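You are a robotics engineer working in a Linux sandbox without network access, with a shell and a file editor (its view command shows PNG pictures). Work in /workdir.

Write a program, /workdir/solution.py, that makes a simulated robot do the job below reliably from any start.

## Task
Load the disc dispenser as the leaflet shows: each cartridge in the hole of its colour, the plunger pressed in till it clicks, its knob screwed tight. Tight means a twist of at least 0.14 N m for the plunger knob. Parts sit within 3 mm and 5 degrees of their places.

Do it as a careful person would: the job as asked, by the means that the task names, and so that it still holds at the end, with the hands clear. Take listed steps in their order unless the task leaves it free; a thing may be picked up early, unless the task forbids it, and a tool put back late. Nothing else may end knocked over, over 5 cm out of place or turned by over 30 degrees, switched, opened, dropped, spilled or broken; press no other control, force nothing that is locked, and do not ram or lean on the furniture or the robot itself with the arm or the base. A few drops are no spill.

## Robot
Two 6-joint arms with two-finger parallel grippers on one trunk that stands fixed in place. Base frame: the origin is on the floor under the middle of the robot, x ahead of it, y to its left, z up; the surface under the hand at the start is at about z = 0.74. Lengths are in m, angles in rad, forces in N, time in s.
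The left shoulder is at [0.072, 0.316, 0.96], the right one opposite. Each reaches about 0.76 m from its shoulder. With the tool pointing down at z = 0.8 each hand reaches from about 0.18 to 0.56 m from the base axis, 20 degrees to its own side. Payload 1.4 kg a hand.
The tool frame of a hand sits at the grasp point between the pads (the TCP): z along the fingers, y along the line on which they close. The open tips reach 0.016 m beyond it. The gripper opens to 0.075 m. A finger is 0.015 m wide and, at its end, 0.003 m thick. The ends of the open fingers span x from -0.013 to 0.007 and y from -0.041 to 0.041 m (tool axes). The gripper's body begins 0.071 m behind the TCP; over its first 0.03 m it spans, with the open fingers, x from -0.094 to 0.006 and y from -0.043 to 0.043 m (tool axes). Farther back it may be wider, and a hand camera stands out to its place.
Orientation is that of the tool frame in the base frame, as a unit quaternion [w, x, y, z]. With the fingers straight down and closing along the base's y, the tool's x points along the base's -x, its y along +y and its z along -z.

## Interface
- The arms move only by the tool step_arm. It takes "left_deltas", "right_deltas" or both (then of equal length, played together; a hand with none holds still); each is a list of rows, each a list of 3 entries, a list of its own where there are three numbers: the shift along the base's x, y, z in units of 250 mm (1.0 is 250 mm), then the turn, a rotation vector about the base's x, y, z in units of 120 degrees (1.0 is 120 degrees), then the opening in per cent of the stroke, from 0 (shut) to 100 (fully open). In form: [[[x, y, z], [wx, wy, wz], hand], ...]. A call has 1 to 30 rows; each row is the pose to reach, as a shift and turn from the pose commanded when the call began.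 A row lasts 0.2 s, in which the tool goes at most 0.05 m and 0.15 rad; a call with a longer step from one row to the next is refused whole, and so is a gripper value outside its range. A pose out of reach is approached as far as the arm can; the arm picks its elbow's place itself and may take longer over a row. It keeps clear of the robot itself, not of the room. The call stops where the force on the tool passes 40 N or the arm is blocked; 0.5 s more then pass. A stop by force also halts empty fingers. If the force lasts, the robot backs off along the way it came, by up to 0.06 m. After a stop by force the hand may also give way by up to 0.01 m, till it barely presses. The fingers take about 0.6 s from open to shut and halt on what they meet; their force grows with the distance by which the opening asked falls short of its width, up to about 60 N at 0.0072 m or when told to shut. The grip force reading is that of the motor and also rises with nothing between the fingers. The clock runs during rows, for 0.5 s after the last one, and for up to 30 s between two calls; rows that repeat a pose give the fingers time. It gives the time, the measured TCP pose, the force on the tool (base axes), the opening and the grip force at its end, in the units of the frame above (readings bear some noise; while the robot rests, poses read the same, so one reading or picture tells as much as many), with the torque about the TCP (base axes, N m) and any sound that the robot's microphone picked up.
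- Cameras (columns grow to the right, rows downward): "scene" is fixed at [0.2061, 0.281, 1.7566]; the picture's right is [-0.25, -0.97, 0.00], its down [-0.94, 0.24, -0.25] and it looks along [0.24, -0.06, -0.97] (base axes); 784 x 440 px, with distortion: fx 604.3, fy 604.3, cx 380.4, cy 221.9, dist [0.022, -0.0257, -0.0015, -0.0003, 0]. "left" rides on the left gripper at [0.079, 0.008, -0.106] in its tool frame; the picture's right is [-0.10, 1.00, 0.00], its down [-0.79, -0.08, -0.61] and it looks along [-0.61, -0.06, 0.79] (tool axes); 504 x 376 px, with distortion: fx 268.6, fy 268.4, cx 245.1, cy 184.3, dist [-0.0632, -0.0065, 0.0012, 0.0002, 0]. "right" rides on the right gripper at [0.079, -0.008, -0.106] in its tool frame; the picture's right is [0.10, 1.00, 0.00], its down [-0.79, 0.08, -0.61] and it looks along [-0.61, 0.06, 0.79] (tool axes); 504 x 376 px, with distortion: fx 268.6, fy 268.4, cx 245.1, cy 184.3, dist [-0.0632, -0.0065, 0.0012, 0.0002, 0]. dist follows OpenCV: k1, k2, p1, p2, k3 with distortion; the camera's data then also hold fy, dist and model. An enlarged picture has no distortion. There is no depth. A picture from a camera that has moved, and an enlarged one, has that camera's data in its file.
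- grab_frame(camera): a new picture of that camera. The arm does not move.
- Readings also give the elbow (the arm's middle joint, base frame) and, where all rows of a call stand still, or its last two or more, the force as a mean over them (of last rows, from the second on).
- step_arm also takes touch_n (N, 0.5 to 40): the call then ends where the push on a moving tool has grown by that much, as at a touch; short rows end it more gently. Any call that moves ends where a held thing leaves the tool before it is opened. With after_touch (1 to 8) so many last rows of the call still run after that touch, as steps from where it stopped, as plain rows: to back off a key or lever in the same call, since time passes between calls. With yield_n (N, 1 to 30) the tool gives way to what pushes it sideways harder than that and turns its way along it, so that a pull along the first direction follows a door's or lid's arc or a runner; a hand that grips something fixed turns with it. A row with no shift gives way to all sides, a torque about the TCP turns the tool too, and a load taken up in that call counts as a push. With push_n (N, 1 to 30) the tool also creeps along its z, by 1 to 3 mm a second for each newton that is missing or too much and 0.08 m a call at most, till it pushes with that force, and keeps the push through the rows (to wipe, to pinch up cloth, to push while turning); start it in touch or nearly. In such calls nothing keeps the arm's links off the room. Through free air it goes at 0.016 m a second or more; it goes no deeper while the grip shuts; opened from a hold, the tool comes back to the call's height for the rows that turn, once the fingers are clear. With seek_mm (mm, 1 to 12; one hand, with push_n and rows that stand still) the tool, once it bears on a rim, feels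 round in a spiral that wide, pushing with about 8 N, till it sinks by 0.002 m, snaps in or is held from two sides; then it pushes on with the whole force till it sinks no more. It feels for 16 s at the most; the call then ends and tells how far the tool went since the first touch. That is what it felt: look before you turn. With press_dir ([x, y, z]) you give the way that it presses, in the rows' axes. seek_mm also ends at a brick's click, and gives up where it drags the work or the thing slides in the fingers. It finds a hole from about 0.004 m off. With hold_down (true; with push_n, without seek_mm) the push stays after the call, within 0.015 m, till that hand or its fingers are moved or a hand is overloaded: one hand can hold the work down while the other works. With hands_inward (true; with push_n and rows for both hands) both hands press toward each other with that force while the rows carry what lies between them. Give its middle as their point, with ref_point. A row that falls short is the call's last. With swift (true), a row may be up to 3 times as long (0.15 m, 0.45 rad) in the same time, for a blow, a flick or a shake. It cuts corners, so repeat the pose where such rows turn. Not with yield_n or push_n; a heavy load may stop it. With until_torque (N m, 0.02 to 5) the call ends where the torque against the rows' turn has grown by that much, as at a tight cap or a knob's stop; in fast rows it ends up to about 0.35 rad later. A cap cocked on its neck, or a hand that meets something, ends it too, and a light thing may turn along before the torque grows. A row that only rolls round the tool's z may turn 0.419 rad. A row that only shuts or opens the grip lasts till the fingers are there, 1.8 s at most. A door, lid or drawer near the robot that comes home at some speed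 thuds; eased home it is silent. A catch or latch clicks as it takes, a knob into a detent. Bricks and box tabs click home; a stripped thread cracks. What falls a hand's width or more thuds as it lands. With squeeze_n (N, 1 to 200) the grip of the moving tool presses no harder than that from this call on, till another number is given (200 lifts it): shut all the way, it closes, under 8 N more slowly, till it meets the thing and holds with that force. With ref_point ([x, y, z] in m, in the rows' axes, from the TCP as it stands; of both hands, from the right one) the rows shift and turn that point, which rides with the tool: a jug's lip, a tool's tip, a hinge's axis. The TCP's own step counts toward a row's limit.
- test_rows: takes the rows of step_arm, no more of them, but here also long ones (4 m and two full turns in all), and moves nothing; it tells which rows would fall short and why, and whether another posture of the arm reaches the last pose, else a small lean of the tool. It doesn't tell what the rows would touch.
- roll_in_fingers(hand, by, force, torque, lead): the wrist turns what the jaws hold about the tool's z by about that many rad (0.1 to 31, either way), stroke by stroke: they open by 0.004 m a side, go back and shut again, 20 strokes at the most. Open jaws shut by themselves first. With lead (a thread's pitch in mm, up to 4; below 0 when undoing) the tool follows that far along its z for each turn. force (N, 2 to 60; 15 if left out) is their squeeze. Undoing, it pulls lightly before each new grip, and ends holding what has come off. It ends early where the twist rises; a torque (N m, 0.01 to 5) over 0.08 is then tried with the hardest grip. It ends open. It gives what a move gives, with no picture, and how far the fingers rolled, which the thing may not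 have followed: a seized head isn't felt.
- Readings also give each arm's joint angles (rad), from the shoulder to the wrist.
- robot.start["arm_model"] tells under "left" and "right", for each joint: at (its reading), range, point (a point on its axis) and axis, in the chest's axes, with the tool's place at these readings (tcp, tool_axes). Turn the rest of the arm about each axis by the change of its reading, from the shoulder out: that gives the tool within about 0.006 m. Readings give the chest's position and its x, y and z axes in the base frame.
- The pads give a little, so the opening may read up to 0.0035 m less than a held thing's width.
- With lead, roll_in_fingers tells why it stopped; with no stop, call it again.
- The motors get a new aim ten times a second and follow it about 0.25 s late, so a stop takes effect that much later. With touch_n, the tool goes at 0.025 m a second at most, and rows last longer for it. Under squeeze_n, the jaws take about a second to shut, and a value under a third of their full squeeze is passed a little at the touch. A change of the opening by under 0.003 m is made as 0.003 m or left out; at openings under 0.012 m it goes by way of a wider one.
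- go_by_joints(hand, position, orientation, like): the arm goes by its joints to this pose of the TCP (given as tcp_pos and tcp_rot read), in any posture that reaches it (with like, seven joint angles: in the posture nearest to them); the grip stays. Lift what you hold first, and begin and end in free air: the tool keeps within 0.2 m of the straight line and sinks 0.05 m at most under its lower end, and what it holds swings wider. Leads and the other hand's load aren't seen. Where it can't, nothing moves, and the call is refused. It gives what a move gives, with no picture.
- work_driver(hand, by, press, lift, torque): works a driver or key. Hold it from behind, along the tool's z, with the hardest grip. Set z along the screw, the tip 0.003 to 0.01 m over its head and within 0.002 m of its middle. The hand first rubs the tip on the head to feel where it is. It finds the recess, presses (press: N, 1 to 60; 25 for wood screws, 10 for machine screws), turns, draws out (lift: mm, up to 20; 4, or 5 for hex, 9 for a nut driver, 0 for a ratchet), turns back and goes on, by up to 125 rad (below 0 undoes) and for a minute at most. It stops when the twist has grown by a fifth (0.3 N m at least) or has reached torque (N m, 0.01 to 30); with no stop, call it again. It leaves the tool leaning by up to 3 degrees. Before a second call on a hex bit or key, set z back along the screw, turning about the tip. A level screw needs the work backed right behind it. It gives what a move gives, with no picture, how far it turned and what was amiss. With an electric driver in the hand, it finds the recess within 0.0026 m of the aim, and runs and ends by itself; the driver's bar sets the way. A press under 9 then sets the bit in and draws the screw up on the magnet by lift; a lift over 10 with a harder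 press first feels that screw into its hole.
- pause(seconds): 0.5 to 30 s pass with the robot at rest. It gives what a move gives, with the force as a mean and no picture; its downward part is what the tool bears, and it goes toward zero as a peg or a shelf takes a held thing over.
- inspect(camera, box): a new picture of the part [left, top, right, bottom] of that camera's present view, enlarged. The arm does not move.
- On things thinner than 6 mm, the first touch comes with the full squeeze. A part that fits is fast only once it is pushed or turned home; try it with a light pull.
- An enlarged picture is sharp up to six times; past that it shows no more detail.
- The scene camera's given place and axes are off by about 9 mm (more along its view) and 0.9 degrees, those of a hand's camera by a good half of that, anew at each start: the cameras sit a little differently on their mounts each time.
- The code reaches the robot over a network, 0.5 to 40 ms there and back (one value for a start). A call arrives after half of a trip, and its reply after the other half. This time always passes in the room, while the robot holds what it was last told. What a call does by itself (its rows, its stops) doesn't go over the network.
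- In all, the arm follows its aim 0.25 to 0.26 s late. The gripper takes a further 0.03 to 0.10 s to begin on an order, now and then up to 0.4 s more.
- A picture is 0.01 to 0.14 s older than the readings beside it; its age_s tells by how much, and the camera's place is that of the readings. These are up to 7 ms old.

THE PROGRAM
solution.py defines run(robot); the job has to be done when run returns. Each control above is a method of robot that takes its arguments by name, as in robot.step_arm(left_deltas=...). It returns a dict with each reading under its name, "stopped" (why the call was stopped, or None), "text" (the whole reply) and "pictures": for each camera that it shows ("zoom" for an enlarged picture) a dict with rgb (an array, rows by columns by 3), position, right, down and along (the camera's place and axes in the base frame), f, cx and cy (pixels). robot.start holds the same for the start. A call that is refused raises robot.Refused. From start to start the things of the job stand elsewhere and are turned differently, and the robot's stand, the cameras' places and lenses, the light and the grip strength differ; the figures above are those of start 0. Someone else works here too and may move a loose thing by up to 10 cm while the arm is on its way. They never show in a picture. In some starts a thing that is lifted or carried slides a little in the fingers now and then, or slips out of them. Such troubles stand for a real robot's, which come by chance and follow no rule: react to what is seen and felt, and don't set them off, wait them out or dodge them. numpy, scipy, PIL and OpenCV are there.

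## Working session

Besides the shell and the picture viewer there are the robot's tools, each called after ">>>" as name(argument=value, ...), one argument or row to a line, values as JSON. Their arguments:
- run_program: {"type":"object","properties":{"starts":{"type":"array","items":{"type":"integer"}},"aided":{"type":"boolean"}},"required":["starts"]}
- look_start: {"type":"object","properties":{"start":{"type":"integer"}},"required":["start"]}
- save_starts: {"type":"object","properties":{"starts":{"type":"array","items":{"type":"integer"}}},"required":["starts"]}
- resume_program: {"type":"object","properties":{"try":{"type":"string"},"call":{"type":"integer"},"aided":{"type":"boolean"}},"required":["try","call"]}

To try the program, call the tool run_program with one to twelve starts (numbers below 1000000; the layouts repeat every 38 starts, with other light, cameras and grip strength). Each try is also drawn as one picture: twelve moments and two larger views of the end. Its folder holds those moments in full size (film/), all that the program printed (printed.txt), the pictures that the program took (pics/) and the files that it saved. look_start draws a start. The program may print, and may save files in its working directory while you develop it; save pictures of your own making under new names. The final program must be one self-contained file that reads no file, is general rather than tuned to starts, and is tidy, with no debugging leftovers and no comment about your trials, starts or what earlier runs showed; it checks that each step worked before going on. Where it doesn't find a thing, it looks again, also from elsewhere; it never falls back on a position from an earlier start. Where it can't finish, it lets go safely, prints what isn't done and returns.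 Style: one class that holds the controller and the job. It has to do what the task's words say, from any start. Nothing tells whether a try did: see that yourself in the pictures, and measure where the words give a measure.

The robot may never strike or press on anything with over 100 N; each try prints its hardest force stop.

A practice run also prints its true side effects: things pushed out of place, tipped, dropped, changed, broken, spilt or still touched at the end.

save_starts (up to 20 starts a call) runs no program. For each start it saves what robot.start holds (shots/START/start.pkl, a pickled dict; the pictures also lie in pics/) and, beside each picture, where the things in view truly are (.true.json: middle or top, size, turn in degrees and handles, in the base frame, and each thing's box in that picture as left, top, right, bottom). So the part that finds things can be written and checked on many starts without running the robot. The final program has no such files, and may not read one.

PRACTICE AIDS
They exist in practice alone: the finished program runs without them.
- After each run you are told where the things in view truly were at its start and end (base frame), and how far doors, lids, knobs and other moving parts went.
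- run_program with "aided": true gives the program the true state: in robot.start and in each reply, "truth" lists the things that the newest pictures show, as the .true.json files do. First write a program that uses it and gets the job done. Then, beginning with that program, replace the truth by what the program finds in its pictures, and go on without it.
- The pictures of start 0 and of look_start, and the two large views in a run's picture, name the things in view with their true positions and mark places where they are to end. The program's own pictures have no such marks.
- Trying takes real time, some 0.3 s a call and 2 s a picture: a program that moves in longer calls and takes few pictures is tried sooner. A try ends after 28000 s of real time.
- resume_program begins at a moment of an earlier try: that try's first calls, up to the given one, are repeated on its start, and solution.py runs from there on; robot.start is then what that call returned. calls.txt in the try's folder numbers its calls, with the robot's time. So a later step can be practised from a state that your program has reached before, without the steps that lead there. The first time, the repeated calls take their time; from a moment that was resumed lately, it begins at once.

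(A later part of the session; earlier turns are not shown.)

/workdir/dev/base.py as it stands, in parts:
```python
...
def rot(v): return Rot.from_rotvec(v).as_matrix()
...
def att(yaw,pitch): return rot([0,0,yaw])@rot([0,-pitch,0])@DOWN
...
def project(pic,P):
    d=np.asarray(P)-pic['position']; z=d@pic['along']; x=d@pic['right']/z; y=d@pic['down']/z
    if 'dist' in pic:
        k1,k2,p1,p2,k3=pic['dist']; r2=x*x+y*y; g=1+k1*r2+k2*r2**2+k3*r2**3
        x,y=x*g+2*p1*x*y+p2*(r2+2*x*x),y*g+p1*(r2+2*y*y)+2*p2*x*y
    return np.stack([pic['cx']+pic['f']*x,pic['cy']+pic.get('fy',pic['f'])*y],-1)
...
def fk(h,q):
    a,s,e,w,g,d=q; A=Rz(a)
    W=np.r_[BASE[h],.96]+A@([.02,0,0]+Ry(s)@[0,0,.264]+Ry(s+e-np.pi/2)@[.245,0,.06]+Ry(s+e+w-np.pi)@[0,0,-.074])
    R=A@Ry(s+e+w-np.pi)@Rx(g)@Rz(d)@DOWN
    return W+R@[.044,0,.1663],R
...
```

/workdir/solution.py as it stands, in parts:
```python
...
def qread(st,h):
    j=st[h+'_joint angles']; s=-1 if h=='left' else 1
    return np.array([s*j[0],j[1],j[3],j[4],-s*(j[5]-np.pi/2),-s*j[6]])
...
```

```bash
cd /workdir; python3 - <<'E'
import sys; sys.path.insert(0,'dev')
from base import *
from scipy.optimize import least_squares
L=pickle.load(open('runs/010_start33/log.pkl','rb'))
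def tips(pic):
    g=cv2.GaussianBlur(pic['rgb'].astype(np.float32).mean(2),(0,0),.7);thr=(np.percentile(g,10)+np.median(g[:30]))/2
    out=[]
    for half in(slice(0,252),slice(252,504)):
        m=np.zeros(g.shape,np.uint8);m[:150,half]=g[:150,half]<thr
        n,lab,st,_=cv2.connectedComponentsWithStats(m);c=1+np.argmax(st[1:,4]*(st[1:,1]+st[1:,3]>=149));ys,xs=np.nonzero(lab==c)
        k=ys<ys.min()+4;out.append([xs[k].mean(),ys.min()-.5])
    return np.array(out)
for i in(0,4):
    r=[]
    for e in L[i:i+2]:
        pic=e['pic'];t=tips(pic);r.append((t-[pic['cx'],pic['cy']])/pic['f']);w=e['state'][e['cam']+'_width']
        print(t.ravel(),w,np.linalg.norm(r[-1][1]-r[-1][0]),pic['f'])
    g=[np.linalg.norm(a[1]-a[0]) for a in r];w=[e['state'][e['cam']+'_width'] for e in L[i:i+2]]
    z=(w[0]-w[1])/(g[0]-g[1]);print('depth',z,'gap',g[0]*z)
d=pickle.load(open('shots/0/start.pkl','rb'))
for h,t,m in(('left',[170.8,161,317.1,149.5],[79.5,7.8,-107,-28.46,-31.38,91.756]),('right',[170.6,147.4,317.8,158.8],[79.35,-7.8,-106.8,-30.566,-27.733,81.093])):
    Rc=rot(np.radians(m[3:]));pic=dict(d['pictures'][h],position=np.array(m[:3])/1000,right=Rc[:,0],down=Rc[:,1],along=Rc[:,2])
    print(least_squares(lambda x:np.r_[project(pic,[x[0],x[1]-.0385,x[2]]),project(pic,[x[0],x[1]+.0385,x[2]])]-t,[0,0,.016]).x*1000)
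E
```

```text
[101.0909  44.5    445.1778  16.5   ] 0.075 0.5493702038784909 628.4
[195.881   37.5    345.4118  24.5   ] 0.0308 0.23885240206945307 628.4
depth 0.1423428857942969 gap 0.07819894018946563
[ 57.2857  32.5    410.8571  64.5   ] 0.075 0.5649531446462209 628.4
[160.881   42.5    312.1143  55.5   ] 0.0303 0.24155162991537082 628.4
depth 0.13821827655074972 gap 0.07808684998492707
[ 6.3077 -0.5944 12.9032]
[ 7.3809 -0.6377 13.1188]
```

```bash
cd /workdir; cat > dev/core.py <<'E'
import cv2
import numpy as np
from scipy.optimize import least_squares
from scipy.spatial.transform import Rotation

UP = np.array([0.0, 0.0, 1.0])
DOWN = np.diag([-1.0, 1.0, -1.0])
SIDE = {"left": 1, "right": -1}
STROKE = 0.075
TABLE, TOP = 0.740, 0.825
HUES = {"red": 0, "orange": 21, "yellow": 47, "green": 135, "teal": 189, "blue": 219, "purple": 276}
LABEL = {name: i for i, name in enumerate(HUES)}
RINGS = ["red", "yellow", "green", "blue", "orange", "purple"]
JOINT_LOW = np.array([-2.0, -1.2, 0.42, -1.47, -1.42, -1.98])
JOINT_HIGH = np.array([2.0, 1.95, 2.9, 1.47, 1.42, 1.98])


def turn(vector):
    return Rotation.from_rotvec(vector).as_matrix()


def rotvec(matrix):
    return Rotation.from_matrix(matrix).as_rotvec()


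def about(axis, angle):
    c, s = np.cos(angle), np.sin(angle)
    i, j = (axis + 1) % 3, (axis + 2) % 3
    matrix = np.eye(3)
    matrix[i, i], matrix[i, j], matrix[j, i], matrix[j, j] = c, -s, s, c
    return matrix


def attitude(yaw, pitch):
    return about(2, yaw) @ about(1, -pitch) @ DOWN


def shoulder(hand):
    return np.array([0.06, 0.3 * SIDE[hand], 0.96])


def forward(hand, q):
    plane, hang = about(2, q[0]), about(1, q[1] + q[2] + q[3] - np.pi)
    wrist = (np.array([0.02, 0, 0]) + about(1, q[1]) @ [0, 0, 0.264]
             + about(1, q[1] + q[2] - np.pi / 2) @ [0.245, 0, 0.06] + hang @ [0, 0, -0.074])
    R = plane @ hang @ about(0, q[4]) @ about(2, q[5]) @ DOWN
    return shoulder(hand) + plane @ wrist + R @ [0.044, 0, 0.1663], R


def inverse(hand, p, R):
    wrist = p - R @ [0.044, 0, 0.1663] - shoulder(hand)
    yaw = np.arctan2(wrist[1], wrist[0])
    M = about(2, -yaw) @ R @ DOWN
    hang, lean, roll = np.arctan2(M[0, 2], M[2, 2]), -np.arcsin(M[1, 2]), np.arctan2(M[1, 0], M[1, 1])
    r, z = np.hypot(*wrist[:2]) - 0.02 + 0.074 * np.sin(hang), wrist[2] + 0.074 * np.cos(hang)
    upper, fore = 0.264, np.hypot(0.245, 0.06)
    bend = np.arccos(np.clip((r * r + z * z - upper ** 2 - fore ** 2) / (2 * upper * fore), -1, 1))
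    lift = np.arctan2(r, z) - np.arctan2(fore * np.sin(bend), upper + fore * np.cos(bend))
    elbow = bend + np.arctan2(0.06, 0.245)
    return np.array([yaw, lift, elbow, hang + np.pi - lift - elbow, lean, roll])


def jacobian(hand, q, point):
    """How a point that rides with the tool, and the tool's turn, follow each joint."""
    p, R = forward(hand, q)
    local = R.T @ (point - p)
    moved = [forward(hand, q + 1e-5 * e) for e in np.eye(6)]
    return np.array([np.r_[p1 + R1 @ local - point, rotvec(R1 @ R.T)] for p1, R1 in moved]).T / 1e-5


def project(pic, points):
    local = (np.asarray(points) - pic["p"]) @ pic["R"]
    return local[..., :2] / np.maximum(local[..., 2:], 1e-3) * pic["f"] + pic["centre"]


def ray(pic, uv):
    flat = (np.asarray(uv, float) - pic["centre"]) / pic["f"]
    return np.concatenate([flat, np.ones_like(flat[..., :1])], -1) @ pic["R"].T


def classify(image):
    hsv = cv2.cvtColor(np.ascontiguousarray(image, np.float32), cv2.COLOR_RGB2HSV)
    apart = np.abs((np.arange(361)[:, None] - np.array(list(HUES.values())) + 180) % 360 - 180)
    table = np.where(apart.min(1) < 25, apart.argmin(1), -1)
    vivid = (hsv[..., 1] > 0.27) & (hsv[..., 1] * hsv[..., 2] > 16)
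    return np.where(vivid, table[hsv[..., 0].astype(int)], -1)


def develop(raw, p, R):
    image = cv2.GaussianBlur(raw["rgb"].astype(np.float32), (0, 0), 0.7)
    pixels = image[::4, ::4].reshape(-1, 3)
    grey = pixels[(pixels.min(1) > 0.8 * pixels.max(1)) & (pixels.min(1) > 40)]
    if len(grey):
        image /= np.median(grey / grey.mean(1, keepdims=True), 0)
    return {"image": image, "label": classify(image), "p": p, "R": R, "f": raw["f"],
            "centre": np.array([raw["cx"], raw["cy"]])}


def sample(image, uv, outside=np.nan, how=cv2.INTER_LINEAR):
    uv = np.ascontiguousarray(uv, np.float32)
    return cv2.remap(image, uv, None, how, borderValue=(outside,) * 3)
E
python3 - <<'E'
import sys; sys.path.insert(0,'/workdir/dev')
import base,core,numpy as np
q=np.array([.3,.5,1.2,.7,.3,-.8])
print(base.fk('left',q)[0],core.forward('left',q)[0],core.inverse('left',*core.forward('left',q)),np.abs(base.att(.3,.4)-core.attitude(.3,.4)).max())
import pickle
d=pickle.load(open('/workdir/runs/008_start2/log.pkl','rb'));print([ (t['name'],t.get('size'),t.get('tilt'),t.get('foot_top_z'),t.get('centre'),t.get('yaw')) for e in d for t in e['truth'] if t['name']=='leaflet'][:1], {t['name'] for e in d for t in e['truth']})
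E
```

```text
[0.5387 0.5311 1.0341] [0.5387 0.5311 1.0341] [ 0.3  0.5  1.2  0.7  0.3 -0.8] 1.1102230246251565e-16
[('leaflet', [0.42, 0.193, 0.265], 0, [0.74, 1.005], [0.764, 0.043, 0.873], -85.0)] {'disc cartridge', 'dispenser plunger', 'plunger knob', 'plunger block', 'leaflet', 'dispenser body', 'cartridge block'}
```

```bash
cd /workdir; cat > dev/core2.py <<'E'


def rim(radius, z, angles, centre=(0, 0)):
    """Points on a circle about the z axis, with their tangents and outward directions."""
    out = np.c_[np.cos(angles), np.sin(angles), np.zeros(len(angles))]
    return np.hstack([out * radius + [*centre, z], np.cross(UP, out), out])


def hole_place(colour):
    angle = RINGS.index(colour) * np.pi / 3
    return 0.033 * np.array([np.cos(angle), np.sin(angle), 0])


def ring_outline(eye):
    angles = np.linspace(0, 2 * np.pi, 40, endpoint=False)
    return [(rim(0.0123, 0, angles, hole_place(colour)[:2]), colour + " on white") for colour in RINGS]


def edge_offsets(pic, uv, normal, reach, kind):
    half = 3
    steps = np.arange(-reach - half - 1, reach + half + 2)
    profile = sample(pic["image"], uv[:, None] + steps[:, None] * normal[:, None])
    smooth = (profile[:, :-2] + profile[:, 1:-1] + profile[:, 2:]) / 3
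    seen = np.isfinite(smooth[:, :-2 * half, 0] + smooth[:, 2 * half:, 0])
    inner, outer = np.nan_to_num(smooth[:, :-2 * half]), np.nan_to_num(smooth[:, 2 * half:])
    word = kind.split()[0]
    if word in LABEL:
        fits = (classify(inner) == LABEL[word]) & (classify(outer) != LABEL[word])
    else:
        fits = classify(inner) < 0
    if kind.endswith("white"):
        fits &= (classify(outer) < 0) & (outer.mean(-1) > inner.mean(-1))
    slope = np.nan_to_num(np.linalg.norm(profile[:, half + 2:-half] - profile[:, half:-half - 2], axis=-1))
    slope *= fits & seen
    best, rows = slope.argmax(1), np.arange(len(uv))
    a, b = inner[rows, best], outer[rows, best]
    window = profile[rows[:, None], best[:, None] + 1 + np.arange(2 * half + 1)]
    share = ((window - b[:, None]) * (a - b)[:, None]).sum(-1) / (((a - b) ** 2).sum(-1)[:, None] + 1e-6)
    offset = best - reach + share.sum(1) - half - 0.5
    return np.where(slope[rows, best] > 8, offset, np.nan)


def fit_outline(pic, p, R, outline, slack, reaches=(0.004, 0.002, 0.001, 0.0006)):
    start_p, start_R = p, R
    scale = pic["f"] / ((p - pic["p"]) @ pic["R"][:, 2])
    for reach in reaches:
        parts = outline(R.T @ (pic["p"] - p))
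        model = np.vstack([part for part, _ in parts])
        points = p + model[:, :3] @ R.T
        uv = project(pic, points)
        along = project(pic, points + 1e-4 * model[:, 3:6] @ R.T) - uv
        normal = along[:, ::-1] * [1, -1] / np.linalg.norm(along, axis=1, keepdims=True)
        normal *= np.sign(((project(pic, points + 1e-4 * model[:, 6:] @ R.T) - uv) * normal).sum(1))[:, None]
        kinds = np.repeat([kind for _, kind in parts], [len(part) for part, _ in parts])
        offset = np.zeros(len(uv))
        for kind in set(kinds):
            these = kinds == kind
            offset[these] = edge_offsets(pic, uv[these], normal[these], max(2, int(reach * scale)), kind)
        found = np.isfinite(offset)
        if found.sum() < 12:
            return None
        moves = [e + 0 * points for e in np.eye(3)] + [np.cross(e, points - p) for e in np.eye(3)]
        J = np.array([((project(pic, points + 1e-5 * m) - uv) * normal).sum(1) / 1e-5 for m in moves]).T[found]
        drift = np.r_[start_p - p, rotvec(start_R @ R.T)]
        weight = np.ones(found.sum())
        for _ in range(6):
            step = np.linalg.lstsq(np.vstack([J * weight[:, None], slack]),
                                   np.r_[offset[found] * weight, slack @ drift], rcond=None)[0]
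            miss = offset[found] - J @ step
            weight = 1 / np.sqrt(1 + (miss / (2 * np.median(np.abs(miss)) + 0.2)) ** 2)
        p, R = p + step[:3], turn(step[3:]) @ R
    return p, R, (np.abs(miss) < 1.2).sum() / len(uv)


def plan_view(pic, near, radius, height, cell):
    ticks = np.arange(-int(radius / cell), int(radius / cell) + 1) * cell
    grid = np.stack(np.broadcast_arrays(near[0] + ticks, near[1] + ticks[:, None], height), -1)
    return grid, sample(pic["label"].astype(np.float32), project(pic, grid), -1, cv2.INTER_NEAREST)


def spot_body(pic, near, radius):
    cell = 0.002
    grid, label = plan_view(pic, near, radius + 0.05, TOP, cell)
    spread = np.hypot(*np.meshgrid(*[np.arange(-7, 8) * cell] * 2))
    kernel = ((spread < 0.013) & (spread > 0.007)).astype(np.float32)
    cover = [cv2.filter2D((label == LABEL[colour]).astype(np.float32), -1, kernel / kernel.sum()) for colour in RINGS]
    best = (0, None, None)
    for yaw in np.radians(np.arange(0, 360, 5)):
        shifts = [np.round(about(2, yaw) @ hole_place(colour) / cell).astype(int) for colour in RINGS]
        score = sum(np.roll(np.minimum(c, 0.6), (-s[1], -s[0]), (0, 1)) for c, s in zip(cover, shifts)) / 3.6
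        i = np.unravel_index(score.argmax(), score.shape)
        if score[i] > best[0]:
            best = (score[i], grid[i], about(2, yaw))
    return best


def spot_tips(pic, expected):
    grey = pic["image"].mean(2)
    tips = []
    for u, v in expected.astype(int):
        left, top = max(u - 70, 0), max(v - 70, 0)
        window = grey[top:v + 80, left:u + 70]
        dark = window < (np.percentile(window[-30:], 10) + np.median(window[:30])) / 2
        _, parts = cv2.connectedComponents(dark.astype(np.uint8))
        rows, columns = np.nonzero(parts == 1 + np.bincount(parts[-1], minlength=2)[1:].argmax())
        if not len(rows) or rows.min() == 0:
            return None
        tips.append([left + columns[rows < rows.min() + 4].mean(), top + rows.min() - 0.5])
    return np.array(tips)


class Loader:
    def __init__(self, robot):
        self.robot = robot
        self.state = dict(robot.start)
        self.aim, self.mount, self.offset, self.drag, self.bias, self.opening = {}, {}, {}, {}, {}, {}
        for hand in SIDE:
            self.aim[hand] = self.motors(hand)
            self.offset[hand], self.bias[hand] = np.zeros(6), np.zeros(6)
            self.drag[hand] = np.array([6, 22, 14, 12, 11, 12]) / 1000
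            self.opening[hand] = STROKE
            p, R = self.tool(hand)
            raw = robot.start["pictures"][hand]
            axes = np.array([raw["right"], raw["down"], raw["along"]]).T
            self.mount[hand] = R.T @ (raw["position"] - p), turn(rotvec(R.T @ axes))
        self.lens = {name: dict(raw) for name, raw in robot.start["pictures"].items()}

    def motors(self, hand):
        j, side = self.state[hand + "_joint angles"], SIDE[hand]
        return np.array([-side * j[0], j[1], j[3], j[4], side * (j[5] - np.pi / 2), side * j[6]])

    def tool(self, hand):
        return forward(hand, self.motors(hand) + self.offset[hand])

    def command(self, hand, aims, **options):
        rows = []
        for aim in aims:
            last = rows[-1] if rows else self.aim[hand]
            (p0, R0), (p1, R1) = forward(hand, last), forward(hand, aim)
            count = int(max(np.linalg.norm(p1 - p0) / 0.045, np.linalg.norm(rotvec(R1 @ R0.T)) / 0.135)) + 1
            rows += list(np.linspace(last, aim, count + 1)[1:])
        for chunk in np.array_split(rows, (len(rows) + 29) // 30):
            p0, R0 = forward(hand, self.aim[hand])
            deltas = [[((p - p0) / 0.25).tolist(), (rotvec(R @ R0.T) / np.radians(120)).tolist(),
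                       float(100 * self.opening[hand] / STROKE)] for p, R in (forward(hand, q) for q in chunk)]
            reply = self.robot.step_arm(**{hand + "_deltas": deltas}, **options)
            self.state.update(reply)
            self.aim[hand] = chunk[-1]
            if reply["stopped"]:
                self.aim[hand] = self.motors(hand) + self.bias[hand]
                return False
        return True

    def drive(self, hand, path, learn=True, **options):
        path = np.vstack([self.motors(hand), path])
        lead = np.clip(np.diff(path, axis=0) * (len(path) - 1) / 0.002, -1, 1)
        aims = path[1:] + self.bias[hand] + lead * self.drag[hand]
        first = path[0] + self.bias[hand] + 0.8 * lead[0] * self.drag[hand]
        rest = path[-1] + self.bias[hand] + 0.4 * lead[-1] * self.drag[hand]
        if not self.command(hand, [first, *aims, aims[-1], aims[-1], rest], **options):
            return False
        if learn:
            short = np.clip(path[-1] - self.motors(hand), -0.01, 0.01) * (np.abs(lead[-1]) == 1)
            self.bias[hand] += 0.2 * short
            self.drag[hand] = np.clip(self.drag[hand] + 0.2 * short * lead[-1], 0.002, 0.045)
        return True

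    def move(self, hand, p, R=None, pace=0.03, **options):
        p0, R0 = self.tool(hand)
        swing = np.zeros(3) if R is None else rotvec(R @ R0.T)
        count = int(max(np.linalg.norm(p - p0) / pace, np.linalg.norm(swing) / 0.11)) + 2
        shares = np.linspace(0, 1, count + 1)[1:]
        shares = 0.5 * shares + 0.25 * (1 - np.cos(np.pi * shares))
        path = [inverse(hand, p0 + s * (p - p0), turn(s * swing) @ R0) - self.offset[hand] for s in shares]
        return self.drive(hand, path, **options)

    def grip(self, hand, opening, force=None):
        self.opening[hand] = opening
        self.command(hand, [self.aim[hand]] * 3, **({"squeeze_n": force} if force else {}))
        return self.state[hand + "_width"]

    def camera(self, name):
        raw = self.lens[name]
        if name in SIDE:
            p, R = self.tool(name)
            p, R = p + R @ self.mount[name][0], R @ self.mount[name][1]
        else:
            p, R = raw["position"], np.array([raw["right"], raw["down"], raw["along"]]).T
        return {"p": p, "R": R, "f": raw["f"], "centre": np.array([raw["cx"], raw["cy"]])}

    def look(self, name, points, margin):
        camera = self.camera(name)
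        points = np.atleast_2d(points)
        uv = project(camera, points)
        pad = margin * camera["f"] / np.maximum((points - camera["p"]) @ camera["R"][:, 2:], 0.05)
        size = np.array(self.lens[name]["rgb"].shape[1::-1])
        low = np.clip((uv - pad).min(0), 0, size - 40)
        high = np.clip((uv + pad).max(0), low + 40, size)
        raw = self.robot.inspect(camera=name, box=[int(v) for v in (*low, *high)])["pictures"]["zoom"]
        return develop(raw, camera["p"], camera["R"])

    def see_tips(self, hand):
        p, R = self.tool(hand)
        gap = self.state[hand + "_width"] + 0.0031
        tips = np.array([[0.005, -gap / 2, 0.0158], [0.005, gap / 2, 0.0158]])
        pic = self.look(hand, p + tips @ R.T, 0.02)
        seen = spot_tips(pic, project(pic, p + tips @ R.T))
        if seen is None:
            return None
        rays = ray(pic, seen) @ R
        depth = np.linalg.lstsq(np.c_[-rays[0], rays[1]], [0, gap, 0], rcond=None)[0].mean()
        span = depth * (rays[1] - rays[0])
        return tips.mean(0) - depth * rays.mean(0), np.degrees(span[[0, 2]] / gap)

    def see_body(self, hand, near, radius=0.03):
        pic = self.look(hand, near, 0.045 + radius)
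        score, p, R = spot_body(pic, near, radius)
        if score < 0.3:
            return None
        return fit_outline(pic, p, R, ring_outline, np.diag([1 / 0.02] * 3 + [1 / 0.1] * 3))

    def fit_arm(self, hand, sightings):
        mount_p, mount_R = self.mount[hand]

        def bodies(x):
            for q, p, R in sightings:
                tool_p, tool_R = forward(hand, q + x[:6])
                camera_R = tool_R @ turn(x[9:]) @ mount_R
                yield tool_p + tool_R @ (mount_p + x[6:9]) + camera_R @ p, camera_R @ R

        def misses(x):
            found = list(bodies(x))
            level = [[(p[2] - TOP) / 0.001, *(R[:2, 2] / 0.003)] for p, R in found]
            still = [[*((p1 - p0)[:2] / 0.0015), rotvec(R1 @ R0.T)[2] / 0.005]
                     for (p0, R0), (p1, R1) in zip(found, found[1:])]
            return np.r_[np.ravel(level), np.ravel(still), x[:6] / 0.03, x[6:9] / 0.001, x[9:] / 0.007]

        result = least_squares(misses, np.zeros(12), loss="soft_l1", x_scale=0.01)
        result = least_squares(misses, result.x, loss="cauchy", f_scale=2, x_scale=0.01)
        print('cal', hand, np.degrees(result.x[:6]).round(1), (result.x[6:9] * 1000).round(1), np.degrees(result.x[9:]).round(2), 'res', np.abs(result.fun[:-12]).max().round(1), np.std(result.fun[:-12]).round(2))
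        self.offset[hand] = result.x[:6]
        self.mount[hand] = mount_p + result.x[6:9], turn(result.x[9:]) @ mount_R
        return list(bodies(result.x))[-1]

    def calibrate(self, hand, body):
        line = body - shoulder(hand)
        sightings, mounts = [], []
        for swing, pitch in ((0.9, 0.5), (0.45, 0.15), (0, 0.7), (-0.45, 0.15), (-0.9, 0.5)):
            for extra in np.arange(0, 0.8, 0.05):
                R = attitude(np.arctan2(line[1], line[0]) + swing * (1 - extra), pitch + extra * (0.8 - pitch) / 0.8)
                sight = R @ about(1, 0.3) @ [-0.61, 0, 0.79]
                p = body - sight * max(0.22, 0.15 / -sight[2]) - R @ self.mount[hand][0]
                p[2] = max(p[2], 0.92)
                q = inverse(hand, p, R)
                if np.all((q > JOINT_LOW) & (q < JOINT_HIGH)):
                    break
            else:
                continue
            self.move(hand, p, R)
            seen = self.see_body(hand, body, 0.04)
            camera = self.camera(hand)
            tips = self.see_tips(hand)
            print('view', p.round(3), seen and round(seen[2], 2), tips and (tips[0] * 1000).round(1), tips and tips[1].round(1))
            if tips:
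                mounts.append(tips[0])
            if seen and seen[2] > 0.4:
                body = np.r_[seen[0][:2], TOP]
                sightings.append((self.motors(hand), camera["R"].T @ (seen[0] - camera["p"]), camera["R"].T @ seen[1]))
        self.mount[hand] = np.median(mounts, 0), self.mount[hand][1]
        return self.fit_arm(hand, sightings)
E
cat > dev/devtools.py <<'E'

import pickle, time
np.set_printoptions(precision=4, suppress=True, linewidth=170)
class Dev(Loader):
    def __init__(self, robot):
        super().__init__(robot)
        self.log = []; self.truth = {}
        for t in robot.start.get('truth', []): self.truth.setdefault(t['name'], []).append(t)
    def keep(self, tag, pic, hand=None, **more):
        self.log.append(dict(tag=tag, rgb=np.clip(pic['image'],0,255).astype(np.uint8), tool=hand and self.tool(hand), width=hand and self.state[hand+'_width'], **{k: pic[k] for k in ('p', 'R', 'f', 'centre')}, **more))
        pickle.dump(self.log, open('log.pkl', 'wb'))
    def true(self, name, i=0): return np.array(self.truth[name][i]['centre'])
    def settle(self, hand, p, R, n=3):
        for _ in range(n):
            self.move(hand, p, R); p1, R1 = self.tool(hand)
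            print('  err', ((p1 - p) * 1000).round(1), np.degrees(rotvec(R1 @ R.T)).round(1))
            if np.linalg.norm(p1 - p) < .0012: break
E
cat > dev/e5.py <<'E'
def run(robot):
    x = Dev(robot); B = np.r_[x.true('dispenser body')[:2], TOP]
    x.move('right', np.array([.24, -.46, .99]), attitude(0, 0))
    h = 'left'
    bp, bR = x.calibrate(h, B); shift = bp - B; print('body', bp, shift)
    c = x.true('disc cartridge', 2); c[2] = .829
    d = c - shoulder(h); yaw = np.arctan2(d[1], d[0]); R = attitude(yaw, np.radians(25))
    x.grip(h, .03)
    x.move(h, c + [0, 0, .11], R)
    for dz in (.05, .025):
        x.settle(h, c + [0, 0, dz], R); x.keep('cart', x.look(h, [c, c - [0, 0, .055]], .02), h)
    x.move(h, c + [0, 0, .12], R)
    x.move(h, np.array([.24, .46, .99]), attitude(0, 0))
    h = 'right'
    bp, bR = x.calibrate(h, B); shift = bp - B; print('body', bp, shift)
    for name, top, low in (('dispenser plunger', .861, .78), ('plunger knob', .771, .74)):
        c = x.true(name); c[2] = top
        d = c - shoulder(h); yaw = np.arctan2(d[1], d[0]); R = attitude(yaw, np.radians(25))
        x.move(h, np.r_[c[:2], .95], R)
        for dz in (.06, .025):
            x.settle(h, c + [0, 0, dz], R); x.keep(name, x.look(h, [c, np.r_[c[:2], low]], .025), h)
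        x.move(h, np.r_[c[:2], .95], R)
    print(x.drag, x.bias)
E
cat dev/core.py dev/core2.py dev/devtools.py dev/e5.py > solution.py
```

```text
(no output)
```

>>> run_program(
  starts=[33],
  aided=true,
)

```text
start 33: the program ran to its end; ended at 83 s after 57 calls; force stops 0; side effects: none; picture: runs/011_start33/film.png
truly, at the start (base frame, m): dispenser body middle [0.431, 0.005, 0.782], turned -162.0 degrees; disc cartridge middle [0.482, 0.187, 0.787], turned -98.0 degrees; disc cartridge middle [0.443, 0.237, 0.787], turned -98.0 degrees; disc cartridge middle [0.476, 0.142, 0.787], turned -98.0 degrees; disc cartridge middle [0.431, 0.148, 0.787], turned -98.0 degrees; disc cartridge middle [0.488, 0.231, 0.787], turned -98.0 degrees; disc cartridge middle [0.437, 0.192, 0.787], turned -98.0 degrees; dispenser plunger middle [0.432, -0.171, 0.803], turned -70.0 degrees; plunger knob middle [0.612, -0.255, 0.755], turned -44.0 degrees; plunger block middle [0.432, -0.171, 0.76], turned -70.0 degrees; cartridge block middle [0.46, 0.189, 0.757], turned -98.0 degrees
truly, at the end (base frame, m): dispenser body middle [0.431, 0.005, 0.782], turned -162.0 degrees; disc cartridge middle [0.482, 0.187, 0.787], turned -98.0 degrees; disc cartridge middle [0.443, 0.237, 0.787], turned -98.0 degrees; disc cartridge middle [0.476, 0.142, 0.787], turned -98.0 degrees; disc cartridge middle [0.431, 0.148, 0.787], turned -98.0 degrees; disc cartridge middle [0.488, 0.231, 0.787], turned -98.0 degrees; disc cartridge middle [0.437, 0.192, 0.787], turned -98.0 degrees; dispenser plunger middle [0.432, -0.171, 0.803], turned -70.0 degrees; plunger knob middle [0.612, -0.255, 0.755], turned -44.0 degrees; plunger block middle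 [0.432, -0.171, 0.76], turned -70.0 degrees; agar carton middle [0.845, -0.41, 0.82], turned -93.0 degrees; leaflet middle [0.767, 0.023, 0.873], turned -92.0 degrees; cartridge block middle [0.46, 0.189, 0.757], turned -98.0 degrees
view [ 0.381 -0.015  0.92 ] 1.0 [  74.6    1.8 -110.2] [-1.8  2.8]
view [0.415 0.005 0.923] 1.0 [  74.6    1.8 -110.1] [-1.8  2.8]
view [0.317 0.091 0.945] 1.0 None None
view [0.424 0.018 0.923] 1.0 [  74.6    1.8 -110.2] [-1.8  2.8]
view [0.425 0.063 0.92 ] 1.0 [  74.6    1.8 -110.2] [-1.8  2.8]
cal left [-0.  -0.4  0.8 -0.8  0.1 -2.5] [ 0.4  0.3 -0.3] [ 0.48 -0.23 -0.01] res 2.0 0.73
body [0.4303 0.005  0.8249] [-0.0007 -0.     -0.0001]
  err [-3.  -0.2 -3.4] [0.2 0.7 0.1]
  err [ 2.1 -0.9  1.4] [-0.1 -0.3 -0. ]
  err [-2.2  0.3 -2.8] [ 0.1  0.5 -0. ]
  err [-0.3 -0.  -1.9] [0.2 0.4 0. ]
  err [ 0.4 -0.3  0.6] [-0.1 -0.3  0. ]
view [ 0.424 -0.049  0.92 ] 1.0 [  76.2   -3.2 -104.4] [ 1.5 -3.3]
view [0.421 0.003 0.923] 1.0 [  76.1   -3.2 -104.3] [ 1.5 -3.3]
view [ 0.321 -0.068  0.944] 1.0 [  75.3   -2.9 -103.2] [ 1.7 -3.1]
view [0.414 0.017 0.923] 1.0 [  76.    -3.3 -103.9] [ 1.4 -3.4]
view [0.382 0.028 0.92 ] 1.0 [  76.1   -3.2 -104.1] [ 1.4 -3.4]
cal right [-0.   0.3 -0.   1.6 -2.   1. ] [ 0.6  0.2 -0.2] [ 0.63  0.41 -0.14] res 2.0 0.71
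body [ 0.4302 -0.0011  0.827 ] [-0.0008 -0.0061  0.002 ]
  err [-2.1 -1.2 -2.9] [-0.2  0.5 -0.1]
  err [-0.2 -0.9 -0.4] [-0.2  0.1 -0.1]
  err [ 0.4 -0.3 -0.3] [ 0.1  0.1 -0.2]
  err [-0.8  1.5 -0.4] [0.  0.  0.2]
  err [2.3 0.4 4.5] [ 0.  -0.6  0. ]
  err [-0.8  0.4 -5.2] [0.  0.4 0.1]
  err [0.1 0.2 0. ] [-0.1  0.2  0. ]
{'left': array([0.0058, 0.0172, 0.0143, 0.0139, 0.013 , 0.0136]), 'right': array([0.005 , 0.0173, 0.0154, 0.0167, 0.0107, 0.0109])} {'left': array([-0.0008, -0.0034, -0.004 ,  0.0012,  0.0003, -0.0011]), 'right': array([ 0.0011,  0.0023, -0.0036,  0.0029, -0.0009,  0.0006])}
```

```bash
cd /workdir; cat runs/011_start33/printed.txt; cat > dev/show.py <<'E'
import pickle,numpy as np,cv2,sys
L=pickle.load(open(sys.argv[1]+'/log.pkl','rb'))
idx=eval(sys.argv[2]) if len(sys.argv)>2 else range(len(L));sc=float(sys.argv[3]) if len(sys.argv)>3 else 1
ims=[]
for i in idx:
    im=(255*(L[i]['rgb'][::-1,::-1,::-1]/255.)**.8).astype(np.uint8).copy();im=cv2.resize(im,(int(504*sc),int(376*sc)),interpolation=cv2.INTER_AREA);cv2.putText(im,f"{i} {L[i]['tag']}",(5,15),0,.5,(0,0,255),1);ims.append(im)
n=int(3/sc)
while len(ims)%n and len(ims)>n: ims.append(ims[0]*0)
cv2.imwrite('v/a.png',np.vstack([np.hstack(ims[i:i+n]) for i in range(0,len(ims),n)]))
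E
python3 dev/show.py runs/011_start33
```

```text
view [ 0.381 -0.015  0.92 ] 1.0 [  74.6    1.8 -110.2] [-1.8  2.8]
view [0.415 0.005 0.923] 1.0 [  74.6    1.8 -110.1] [-1.8  2.8]
view [0.317 0.091 0.945] 1.0 None None
view [0.424 0.018 0.923] 1.0 [  74.6    1.8 -110.2] [-1.8  2.8]
view [0.425 0.063 0.92 ] 1.0 [  74.6    1.8 -110.2] [-1.8  2.8]
cal left [-0.  -0.4  0.8 -0.8  0.1 -2.5] [ 0.4  0.3 -0.3] [ 0.48 -0.23 -0.01] res 2.0 0.73
body [0.4303 0.005  0.8249] [-0.0007 -0.     -0.0001]
  err [-3.  -0.2 -3.4] [0.2 0.7 0.1]
  err [ 2.1 -0.9  1.4] [-0.1 -0.3 -0. ]
  err [-2.2  0.3 -2.8] [ 0.1  0.5 -0. ]
  err [-0.3 -0.  -1.9] [0.2 0.4 0. ]
  err [ 0.4 -0.3  0.6] [-0.1 -0.3  0. ]
view [ 0.424 -0.049  0.92 ] 1.0 [  76.2   -3.2 -104.4] [ 1.5 -3.3]
view [0.421 0.003 0.923] 1.0 [  76.1   -3.2 -104.3] [ 1.5 -3.3]
view [ 0.321 -0.068  0.944] 1.0 [  75.3   -2.9 -103.2] [ 1.7 -3.1]
view [0.414 0.017 0.923] 1.0 [  76.    -3.3 -103.9] [ 1.4 -3.4]
view [0.382 0.028 0.92 ] 1.0 [  76.1   -3.2 -104.1] [ 1.4 -3.4]
cal right [-0.   0.3 -0.   1.6 -2.   1. ] [ 0.6  0.2 -0.2] [ 0.63  0.41 -0.14] res 2.0 0.71
body [ 0.4302 -0.0011  0.827 ] [-0.0008 -0.0061  0.002 ]
  err [-2.1 -1.2 -2.9] [-0.2  0.5 -0.1]
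  err [-0.2 -0.9 -0.4] [-0.2  0.1 -0.1]
  err [ 0.4 -0.3 -0.3] [ 0.1  0.1 -0.2]
  err [-0.8  1.5 -0.4] [0.  0.  0.2]
  err [2.3 0.4 4.5] [ 0.  -0.6  0. ]
  err [-0.8  0.4 -5.2] [0.  0.4 0.1]
  err [0.1 0.2 0. ] [-0.1  0.2  0. ]
{'left': array([0.0058, 0.0172, 0.0143, 0.0139, 0.013 , 0.0136]), 'right': array([0.005 , 0.0173, 0.0154, 0.0167, 0.0107, 0.0109])} {'left': array([-0.0008, -0.0034, -0.004 ,  0.0012,  0.0003, -0.0011]), 'right': array([ 0.0011,  0.0023, -0.0036,  0.0029, -0.0009,  0.0006])}
```

View /workdir/v/a.png

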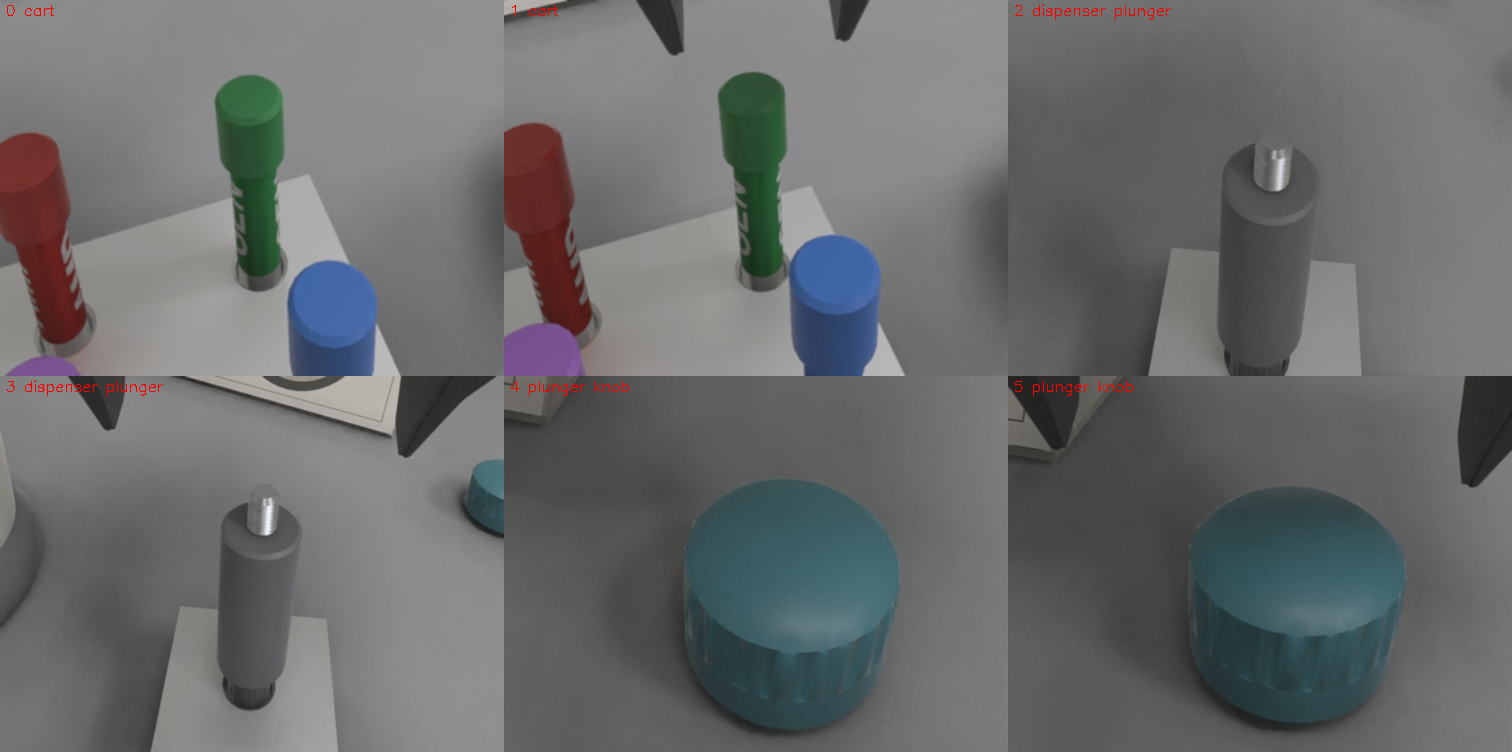

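```bash
cd /workdir; cat > dev/rect.py <<'E'
import sys,json,pickle; sys.path.insert(0,'dev')
from core import *
def load(f):
    j=json.load(open(f+'.json'));return dict(rgb=cv2.imread(f+'.png')[:,:,::-1],p=np.array(j['position']),R=np.array([j['right'],j['down'],j['along']]).T,f=j['f'],centre=np.array([j['cx'],j['cy']]))
def rect(pic,top,w,h,k=6,up=UP,above=8):
    e=np.cross(up,pic['p']-top);e/=np.linalg.norm(e)
    xs=np.arange(-w*k,w*k)/k;zs=np.arange(above*k,-h*k,-1)/k
    P=top+xs[None,:,None]*e/1000+zs[:,None,None]*up/1000
    im=sample(np.ascontiguousarray(pic['rgb'][:,:,::-1]),project(pic,P),0,cv2.INTER_CUBIC);im=(255*(im/255.)**.7).astype(np.uint8)
    for z in range(0,h,5):
        cv2.line(im,(0,(z+above)*k),(14 if z%10 else 24,(z+above)*k),(0,0,255));cv2.line(im,(2*w*k-30,(z+above)*k),(2*w*k,(z+above)*k),(0,0,255))
        if z%10==0: cv2.putText(im,str(z),(2,(z+above)*k-2),0,.35,(0,255,255))
    for x in range(-w//5*5,w,5): cv2.line(im,((x+w)*k,0),((x+w)*k,8 if x else 16),(0,0,255))
    return im
def on(pic,uv,near):
    r=ray(pic,uv);d=(near-pic['p'])[:2];return pic['p']+r*np.linalg.norm(d)/np.linalg.norm(r[:2])
if __name__=='__main__':
    a,b,c=[load(f'runs/004_start13/pics/00{i}_zoom') for i in(1,2,3)]
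    o=[rect(a,on(a,[260.5,104],np.array([.375,.136,0])),16,90,7),rect(c,on(c,[388,26],np.array([.572,-.28,0])),22,90,7),rect(b,on(b,[573,160],np.array([.567,-.046,0])),28,90,7),rect(b,on(b,[322,125],np.array([.419,-.104,0])),35,90,7)]
    cv2.imwrite('v/a.png',np.hstack(o))
E
python3 dev/rect.py
```

```text
(no output)
```

View /workdir/v/a.png

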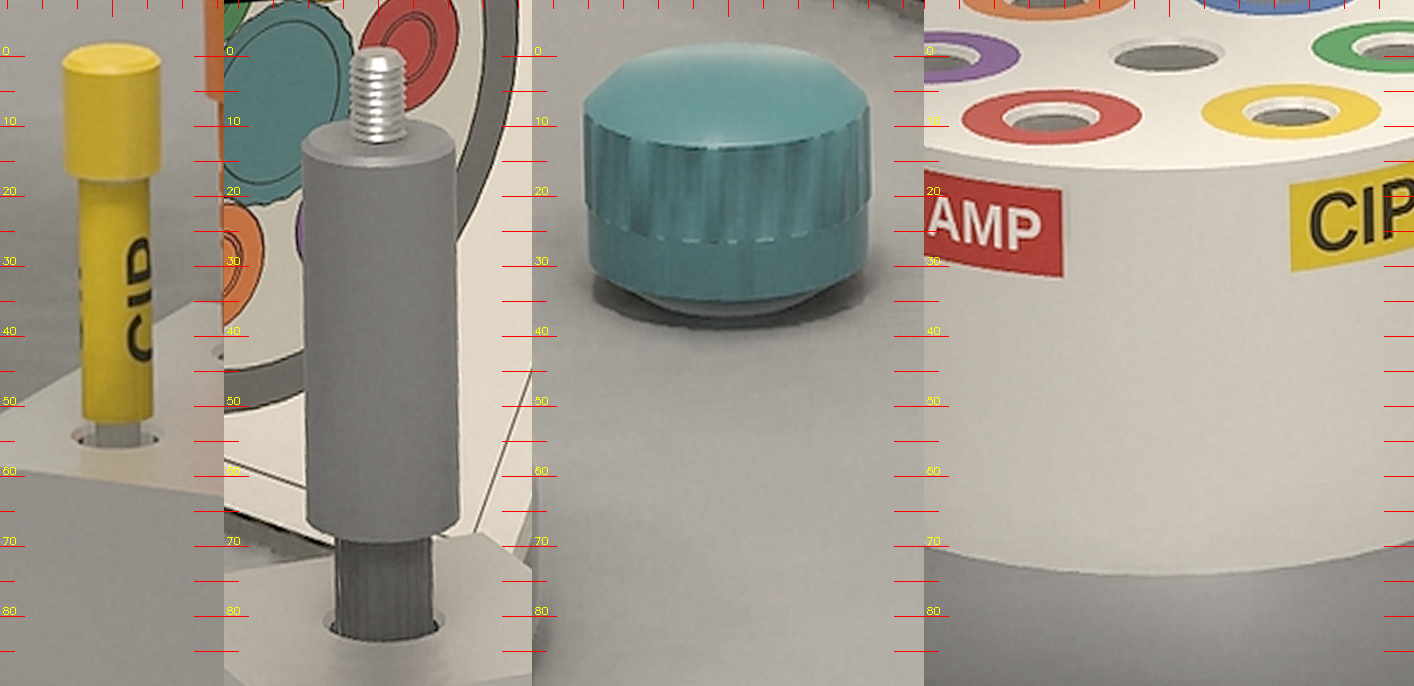

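```bash
cd /workdir; python3 - <<'E'
s=open('dev/core2.py').read()
s=s.replace('''        depth = np.linalg.lstsq(np.c_[-rays[0], rays[1]], [0, gap, 0], rcond=None)[0].mean()
        span = depth * (rays[1] - rays[0])
        return tips.mean(0) - depth * rays.mean(0), np.degrees(span[[0, 2]] / gap)
''','''        rays *= np.linalg.lstsq(np.c_[-rays[0], rays[1]], [0, gap, 0], rcond=None)[0][:, None]
        return (tips - rays).mean(0), (rays[1] - rays[0] - [0, gap, 0]) * 1000
''')
s=s.replace('''def edge_offsets(''','''def profile_of(name):
    """Radius and height (mm, from the top) of a part's corners, with the look of the face that follows each."""
    if name == "plunger":
        return [(0, 0, "grey"), (3, 0, "grey"), (4, -1, "grey"), (4, -11, "grey"), (10, -11, "grey"), (11, -12, "grey"),
                (11, -65, "grey"), (10, -66, "grey"), (7, -66, "dark"), (7, -115, "dark"), (6, -116, "dark"), (0, -116, None)]
    if name == "knob":
        return [(0, 0, "teal"), (7, -0.5, "teal"), (14, -2.3, "teal"), (20.2, -6.5, "teal"), (20.2, -20, "teal"), (20, -27, "teal"),
                (19, -28, None), (0, -28, None)]
    return [(0, 0, name), (6, 0, name), (7, -1, name), (7, -16, None), (5.15, -16, name), (5.15, -51, None), (0, -51, None)]


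def solid_outline(profile, eye):
    """The silhouette of a turned part as seen from the eye, both in the part's own frame."""
    corners = np.array([corner[:2] for corner in profile]) / 1000
    runs = np.diff(corners, axis=0)
    normals = runs[:, ::-1] * [-1, 1] / np.linalg.norm(runs, axis=1, keepdims=True)
    bearing, away = np.arctan2(eye[1], eye[0]), np.hypot(eye[0], eye[1])
    limits = (normals * (corners[:-1] - [0, eye[2]])).sum(1)
    parts = []
    for i, (_, _, kind) in enumerate(profile[:-1]):
        if kind is None:
            continue
        if abs(limits[i]) < abs(normals[i, 0]) * away:
            count = int(np.linalg.norm(runs[i]) / 0.0015)
            for side in (-1, 1):
                angle = bearing + side * np.arccos(limits[i] / (normals[i, 0] * away))
                axes = np.array([[np.cos(angle), np.sin(angle), 0], UP])
                spots = corners[i] + (np.arange(count)[:, None] + 0.5) / max(count, 1) * runs[i]
                parts.append((np.hstack([spots @ axes, np.tile(np.r_[runs[i] @ axes, normals[i] @ axes], (count, 1))]), kind))
        if i + 1 < len(runs) and runs[i] @ normals[i + 1] > 0:
            angles = np.arange(0, 2 * np.pi, 0.001 / corners[i + 1, 0])
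            facing = normals[i:i + 2, :1] * away * np.cos(angles) > limits[i:i + 2, None]
            arc = rim(*corners[i + 1], bearing + angles[facing[0] != facing[1]])
            mean = normals[i] + normals[i + 1]
            arc[:, 6:] = arc[:, 6:] * mean[0] + UP * mean[1]
            parts.append((arc, kind))
    shown = []
    for part, kind in parts:
        sight = part[:, None, :3] + (eye - part[:, None, :3]) * np.linspace(0.004, 0.2, 30)[:, None]
        radius = np.interp(-sight[..., 2], -corners[:, 1], corners[:, 0], 0, 0)
        shown.append((part[(np.hypot(sight[..., 0], sight[..., 1]) > radius - 0.0002).all(1)], kind))
    return shown


def spot_upright(pic, colour, near, radius):
    cell = 0.001
    ticks = np.arange(-radius, radius, cell)
    grid = np.stack(np.broadcast_arrays(near[0] + ticks, near[1] + ticks[:, None], near[2]), -1)
    mask = (pic["label"] == LABEL[colour]).astype(np.float32)
    side = np.cross(UP, near - pic["p"]); side /= np.linalg.norm(side)
    above = np.cross(near - pic["p"], side); above /= np.linalg.norm(above)
    r, h = (0.02, 0.026) if colour == 'teal' else (0.007, 0.045)
    inside = [-UP * z + side * s for z in np.linspace(0.002, h, 6) for s in (-0.5 * r, 0.5 * r)]
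    outside = [-UP * z + side * s for z in np.linspace(0.002, h, 4) for s in (-1.5 * r, 1.5 * r)] + [above * (r + 0.002)] * 3
    cover = [np.mean([sample(mask, project(pic, grid + o), 0) for o in offsets], 0) for offsets in (inside, outside)]
    score = cv2.GaussianBlur(cover[0] - cover[1], (0, 0), 1.5)
    i = np.unravel_index(score.argmax(), score.shape)
    return score[i], grid[i]


def edge_offsets(''')
open('dev/core2.py','w').write(s)
E
cat >> dev/devtools.py <<'E'
def drawn(pic, items):
    out = dict(pic); im = pic['image'].copy()
    for p, R, outline in items:
        for part, kind in outline(R.T @ (pic['p'] - p)):
            for u, v in project(pic, p + part[:, :3] @ R.T):
                if 0 <= u < im.shape[1] - .5 and 0 <= v < im.shape[0] - .5: im[int(v + .5), int(u + .5)] = (255, 0, 255)
    out['image'] = im
    return out
def lean(R): return np.degrees(R[:2, 2]).round(1)
E
cat > dev/e6.py <<'E'
def run(robot):
    x = Dev(robot); B = np.r_[x.true('dispenser body')[:2], TOP]
    x.move('right', np.array([.24, -.46, .99]), attitude(0, 0))
    h = 'left'
    bp, bR = x.calibrate(h, B)
    for colour, pitch in (('green', 20), ('yellow', 35), ('red', 10)):
        c = x.true('disc cartridge', RINGS.index(colour)); c[2] = .829
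        d = c - shoulder(h); R = attitude(np.arctan2(d[1], d[0]), np.radians(pitch))
        outline = lambda eye: solid_outline(profile_of(colour), eye)
        slack = np.diag([1 / .02, 1 / .02, 1 / .001, 1 / .02, 1 / .02, 100])
        x.grip(h, .028)
        x.move(h, np.r_[c[:2], .95], R)
        grasp = -UP * .008 - R @ [-.002, 0, .003]
        for dz in (.05, .028, 0, 0):
            x.move(h, c + grasp + [0, 0, dz], R); pic = x.look(h, [c, c - [0, 0, .055]], .02)
            sc, c0 = spot_upright(pic, colour, np.r_[c[:2], .829], .02)
            c, cR, q = fit_outline(pic, c0, np.eye(3), outline, slack)
            p, TR = x.tool(h); print('see %.2f %.2f' % (sc, q), c, lean(cR), 'off', (TR.T @ (c + grasp - p) * 1000).round(1))
        x.keep('pre', drawn(pic, [(c, cR, outline)]), h)
        print('width', x.grip(h, 0, 25), x.state[h + '_finger_force'])
        p, TR = x.tool(h); hp, hR = TR.T @ (c - p), TR.T @ cR
        def see(tag, body):
            nonlocal hp, hR, bp, bR
            p, TR = x.tool(h); c, cR = p + TR @ hp, TR @ hR
            pic = x.look(h, [c, c - cR[:, 2] * .084] + ([bp + [.035 * a, .035 * b, 0] for a in (-1, 1) for b in (-1, 1)] if body else []), .012)
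            c, cR, q = fit_outline(pic, c, cR, outline, np.diag([1 / .005] * 3 + [1 / .1, 1 / .1, 100]))
            hp, hR = TR.T @ (c - p), TR.T @ cR
            items = [(c, cR, outline)]; s = ''
            if body:
                bp, bR, qb = fit_outline(pic, bp, bR, ring_outline, np.diag([1 / .02] * 3 + [1 / .1] * 3)); items.append((bp, bR, ring_outline))
                s = 'body %.2f' % qb, bp, lean(bR), 'tip-hole', ((c - cR[:, 2] * .084 - bp - bR @ hole_place(colour)) * 1000).round(1)
            print(tag, '%.2f' % q, 'top', (hp * 1000).round(1), 'tip', ((hp - hR[:, 2] * .084) * 1000).round(1), 'lean', lean(cR), *s)
            x.keep(tag, drawn(pic, items), h)
        see('held', False)
        x.move(h, x.tool(h)[0] + [0, 0, .04], pace=.008); see('lifted', False)
        x.move(h, np.r_[x.tool(h)[0][:2], .955])
        d = bp - shoulder(h); R = attitude(np.arctan2(d[1], d[0]), np.radians(pitch))
        def aim(dz, **kw):
            a = R @ hR[:, 2]; R1 = turn(np.cross(a, bR[:, 2])) @ R
            x.move(h, bp + bR @ (hole_place(colour) + [0, 0, dz]) - R1 @ (hp - hR[:, 2] * .084), R1, **kw)
        for dz in (.05, .012, .004): aim(dz); see('over', True)
        for i in range(5):
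            p, TR = x.tool(h); tip = p + TR @ (hp - hR[:, 2] * .084); e = bp + bR @ hole_place(colour) - tip
            if np.linalg.norm(e[:2]) < .0006: break
            q = x.motors(h); q[3:5] += np.linalg.solve(jacobian(h, q + x.offset[h], tip)[:2, 3:5], e[:2]); x.drive(h, [q]); see('trim', True)
        for dz in (-.008, -.025, -.045):
            aim(dz, pace=.004, learn=False); see('in', True); print(x.state[h + '_wrist_force'])
        x.grip(h, .024); print(x.state['text'][-200:]); see('free', True)
        x.move(h, np.r_[x.tool(h)[0][:2], .95])
    x.move(h, np.array([.24, .46, .99]), attitude(0, 0))
    print(robot.grab_frame(camera='scene')['truth'])
E
cat dev/core.py dev/core2.py dev/devtools.py dev/e6.py > solution.py
```

```text
(no output)
```

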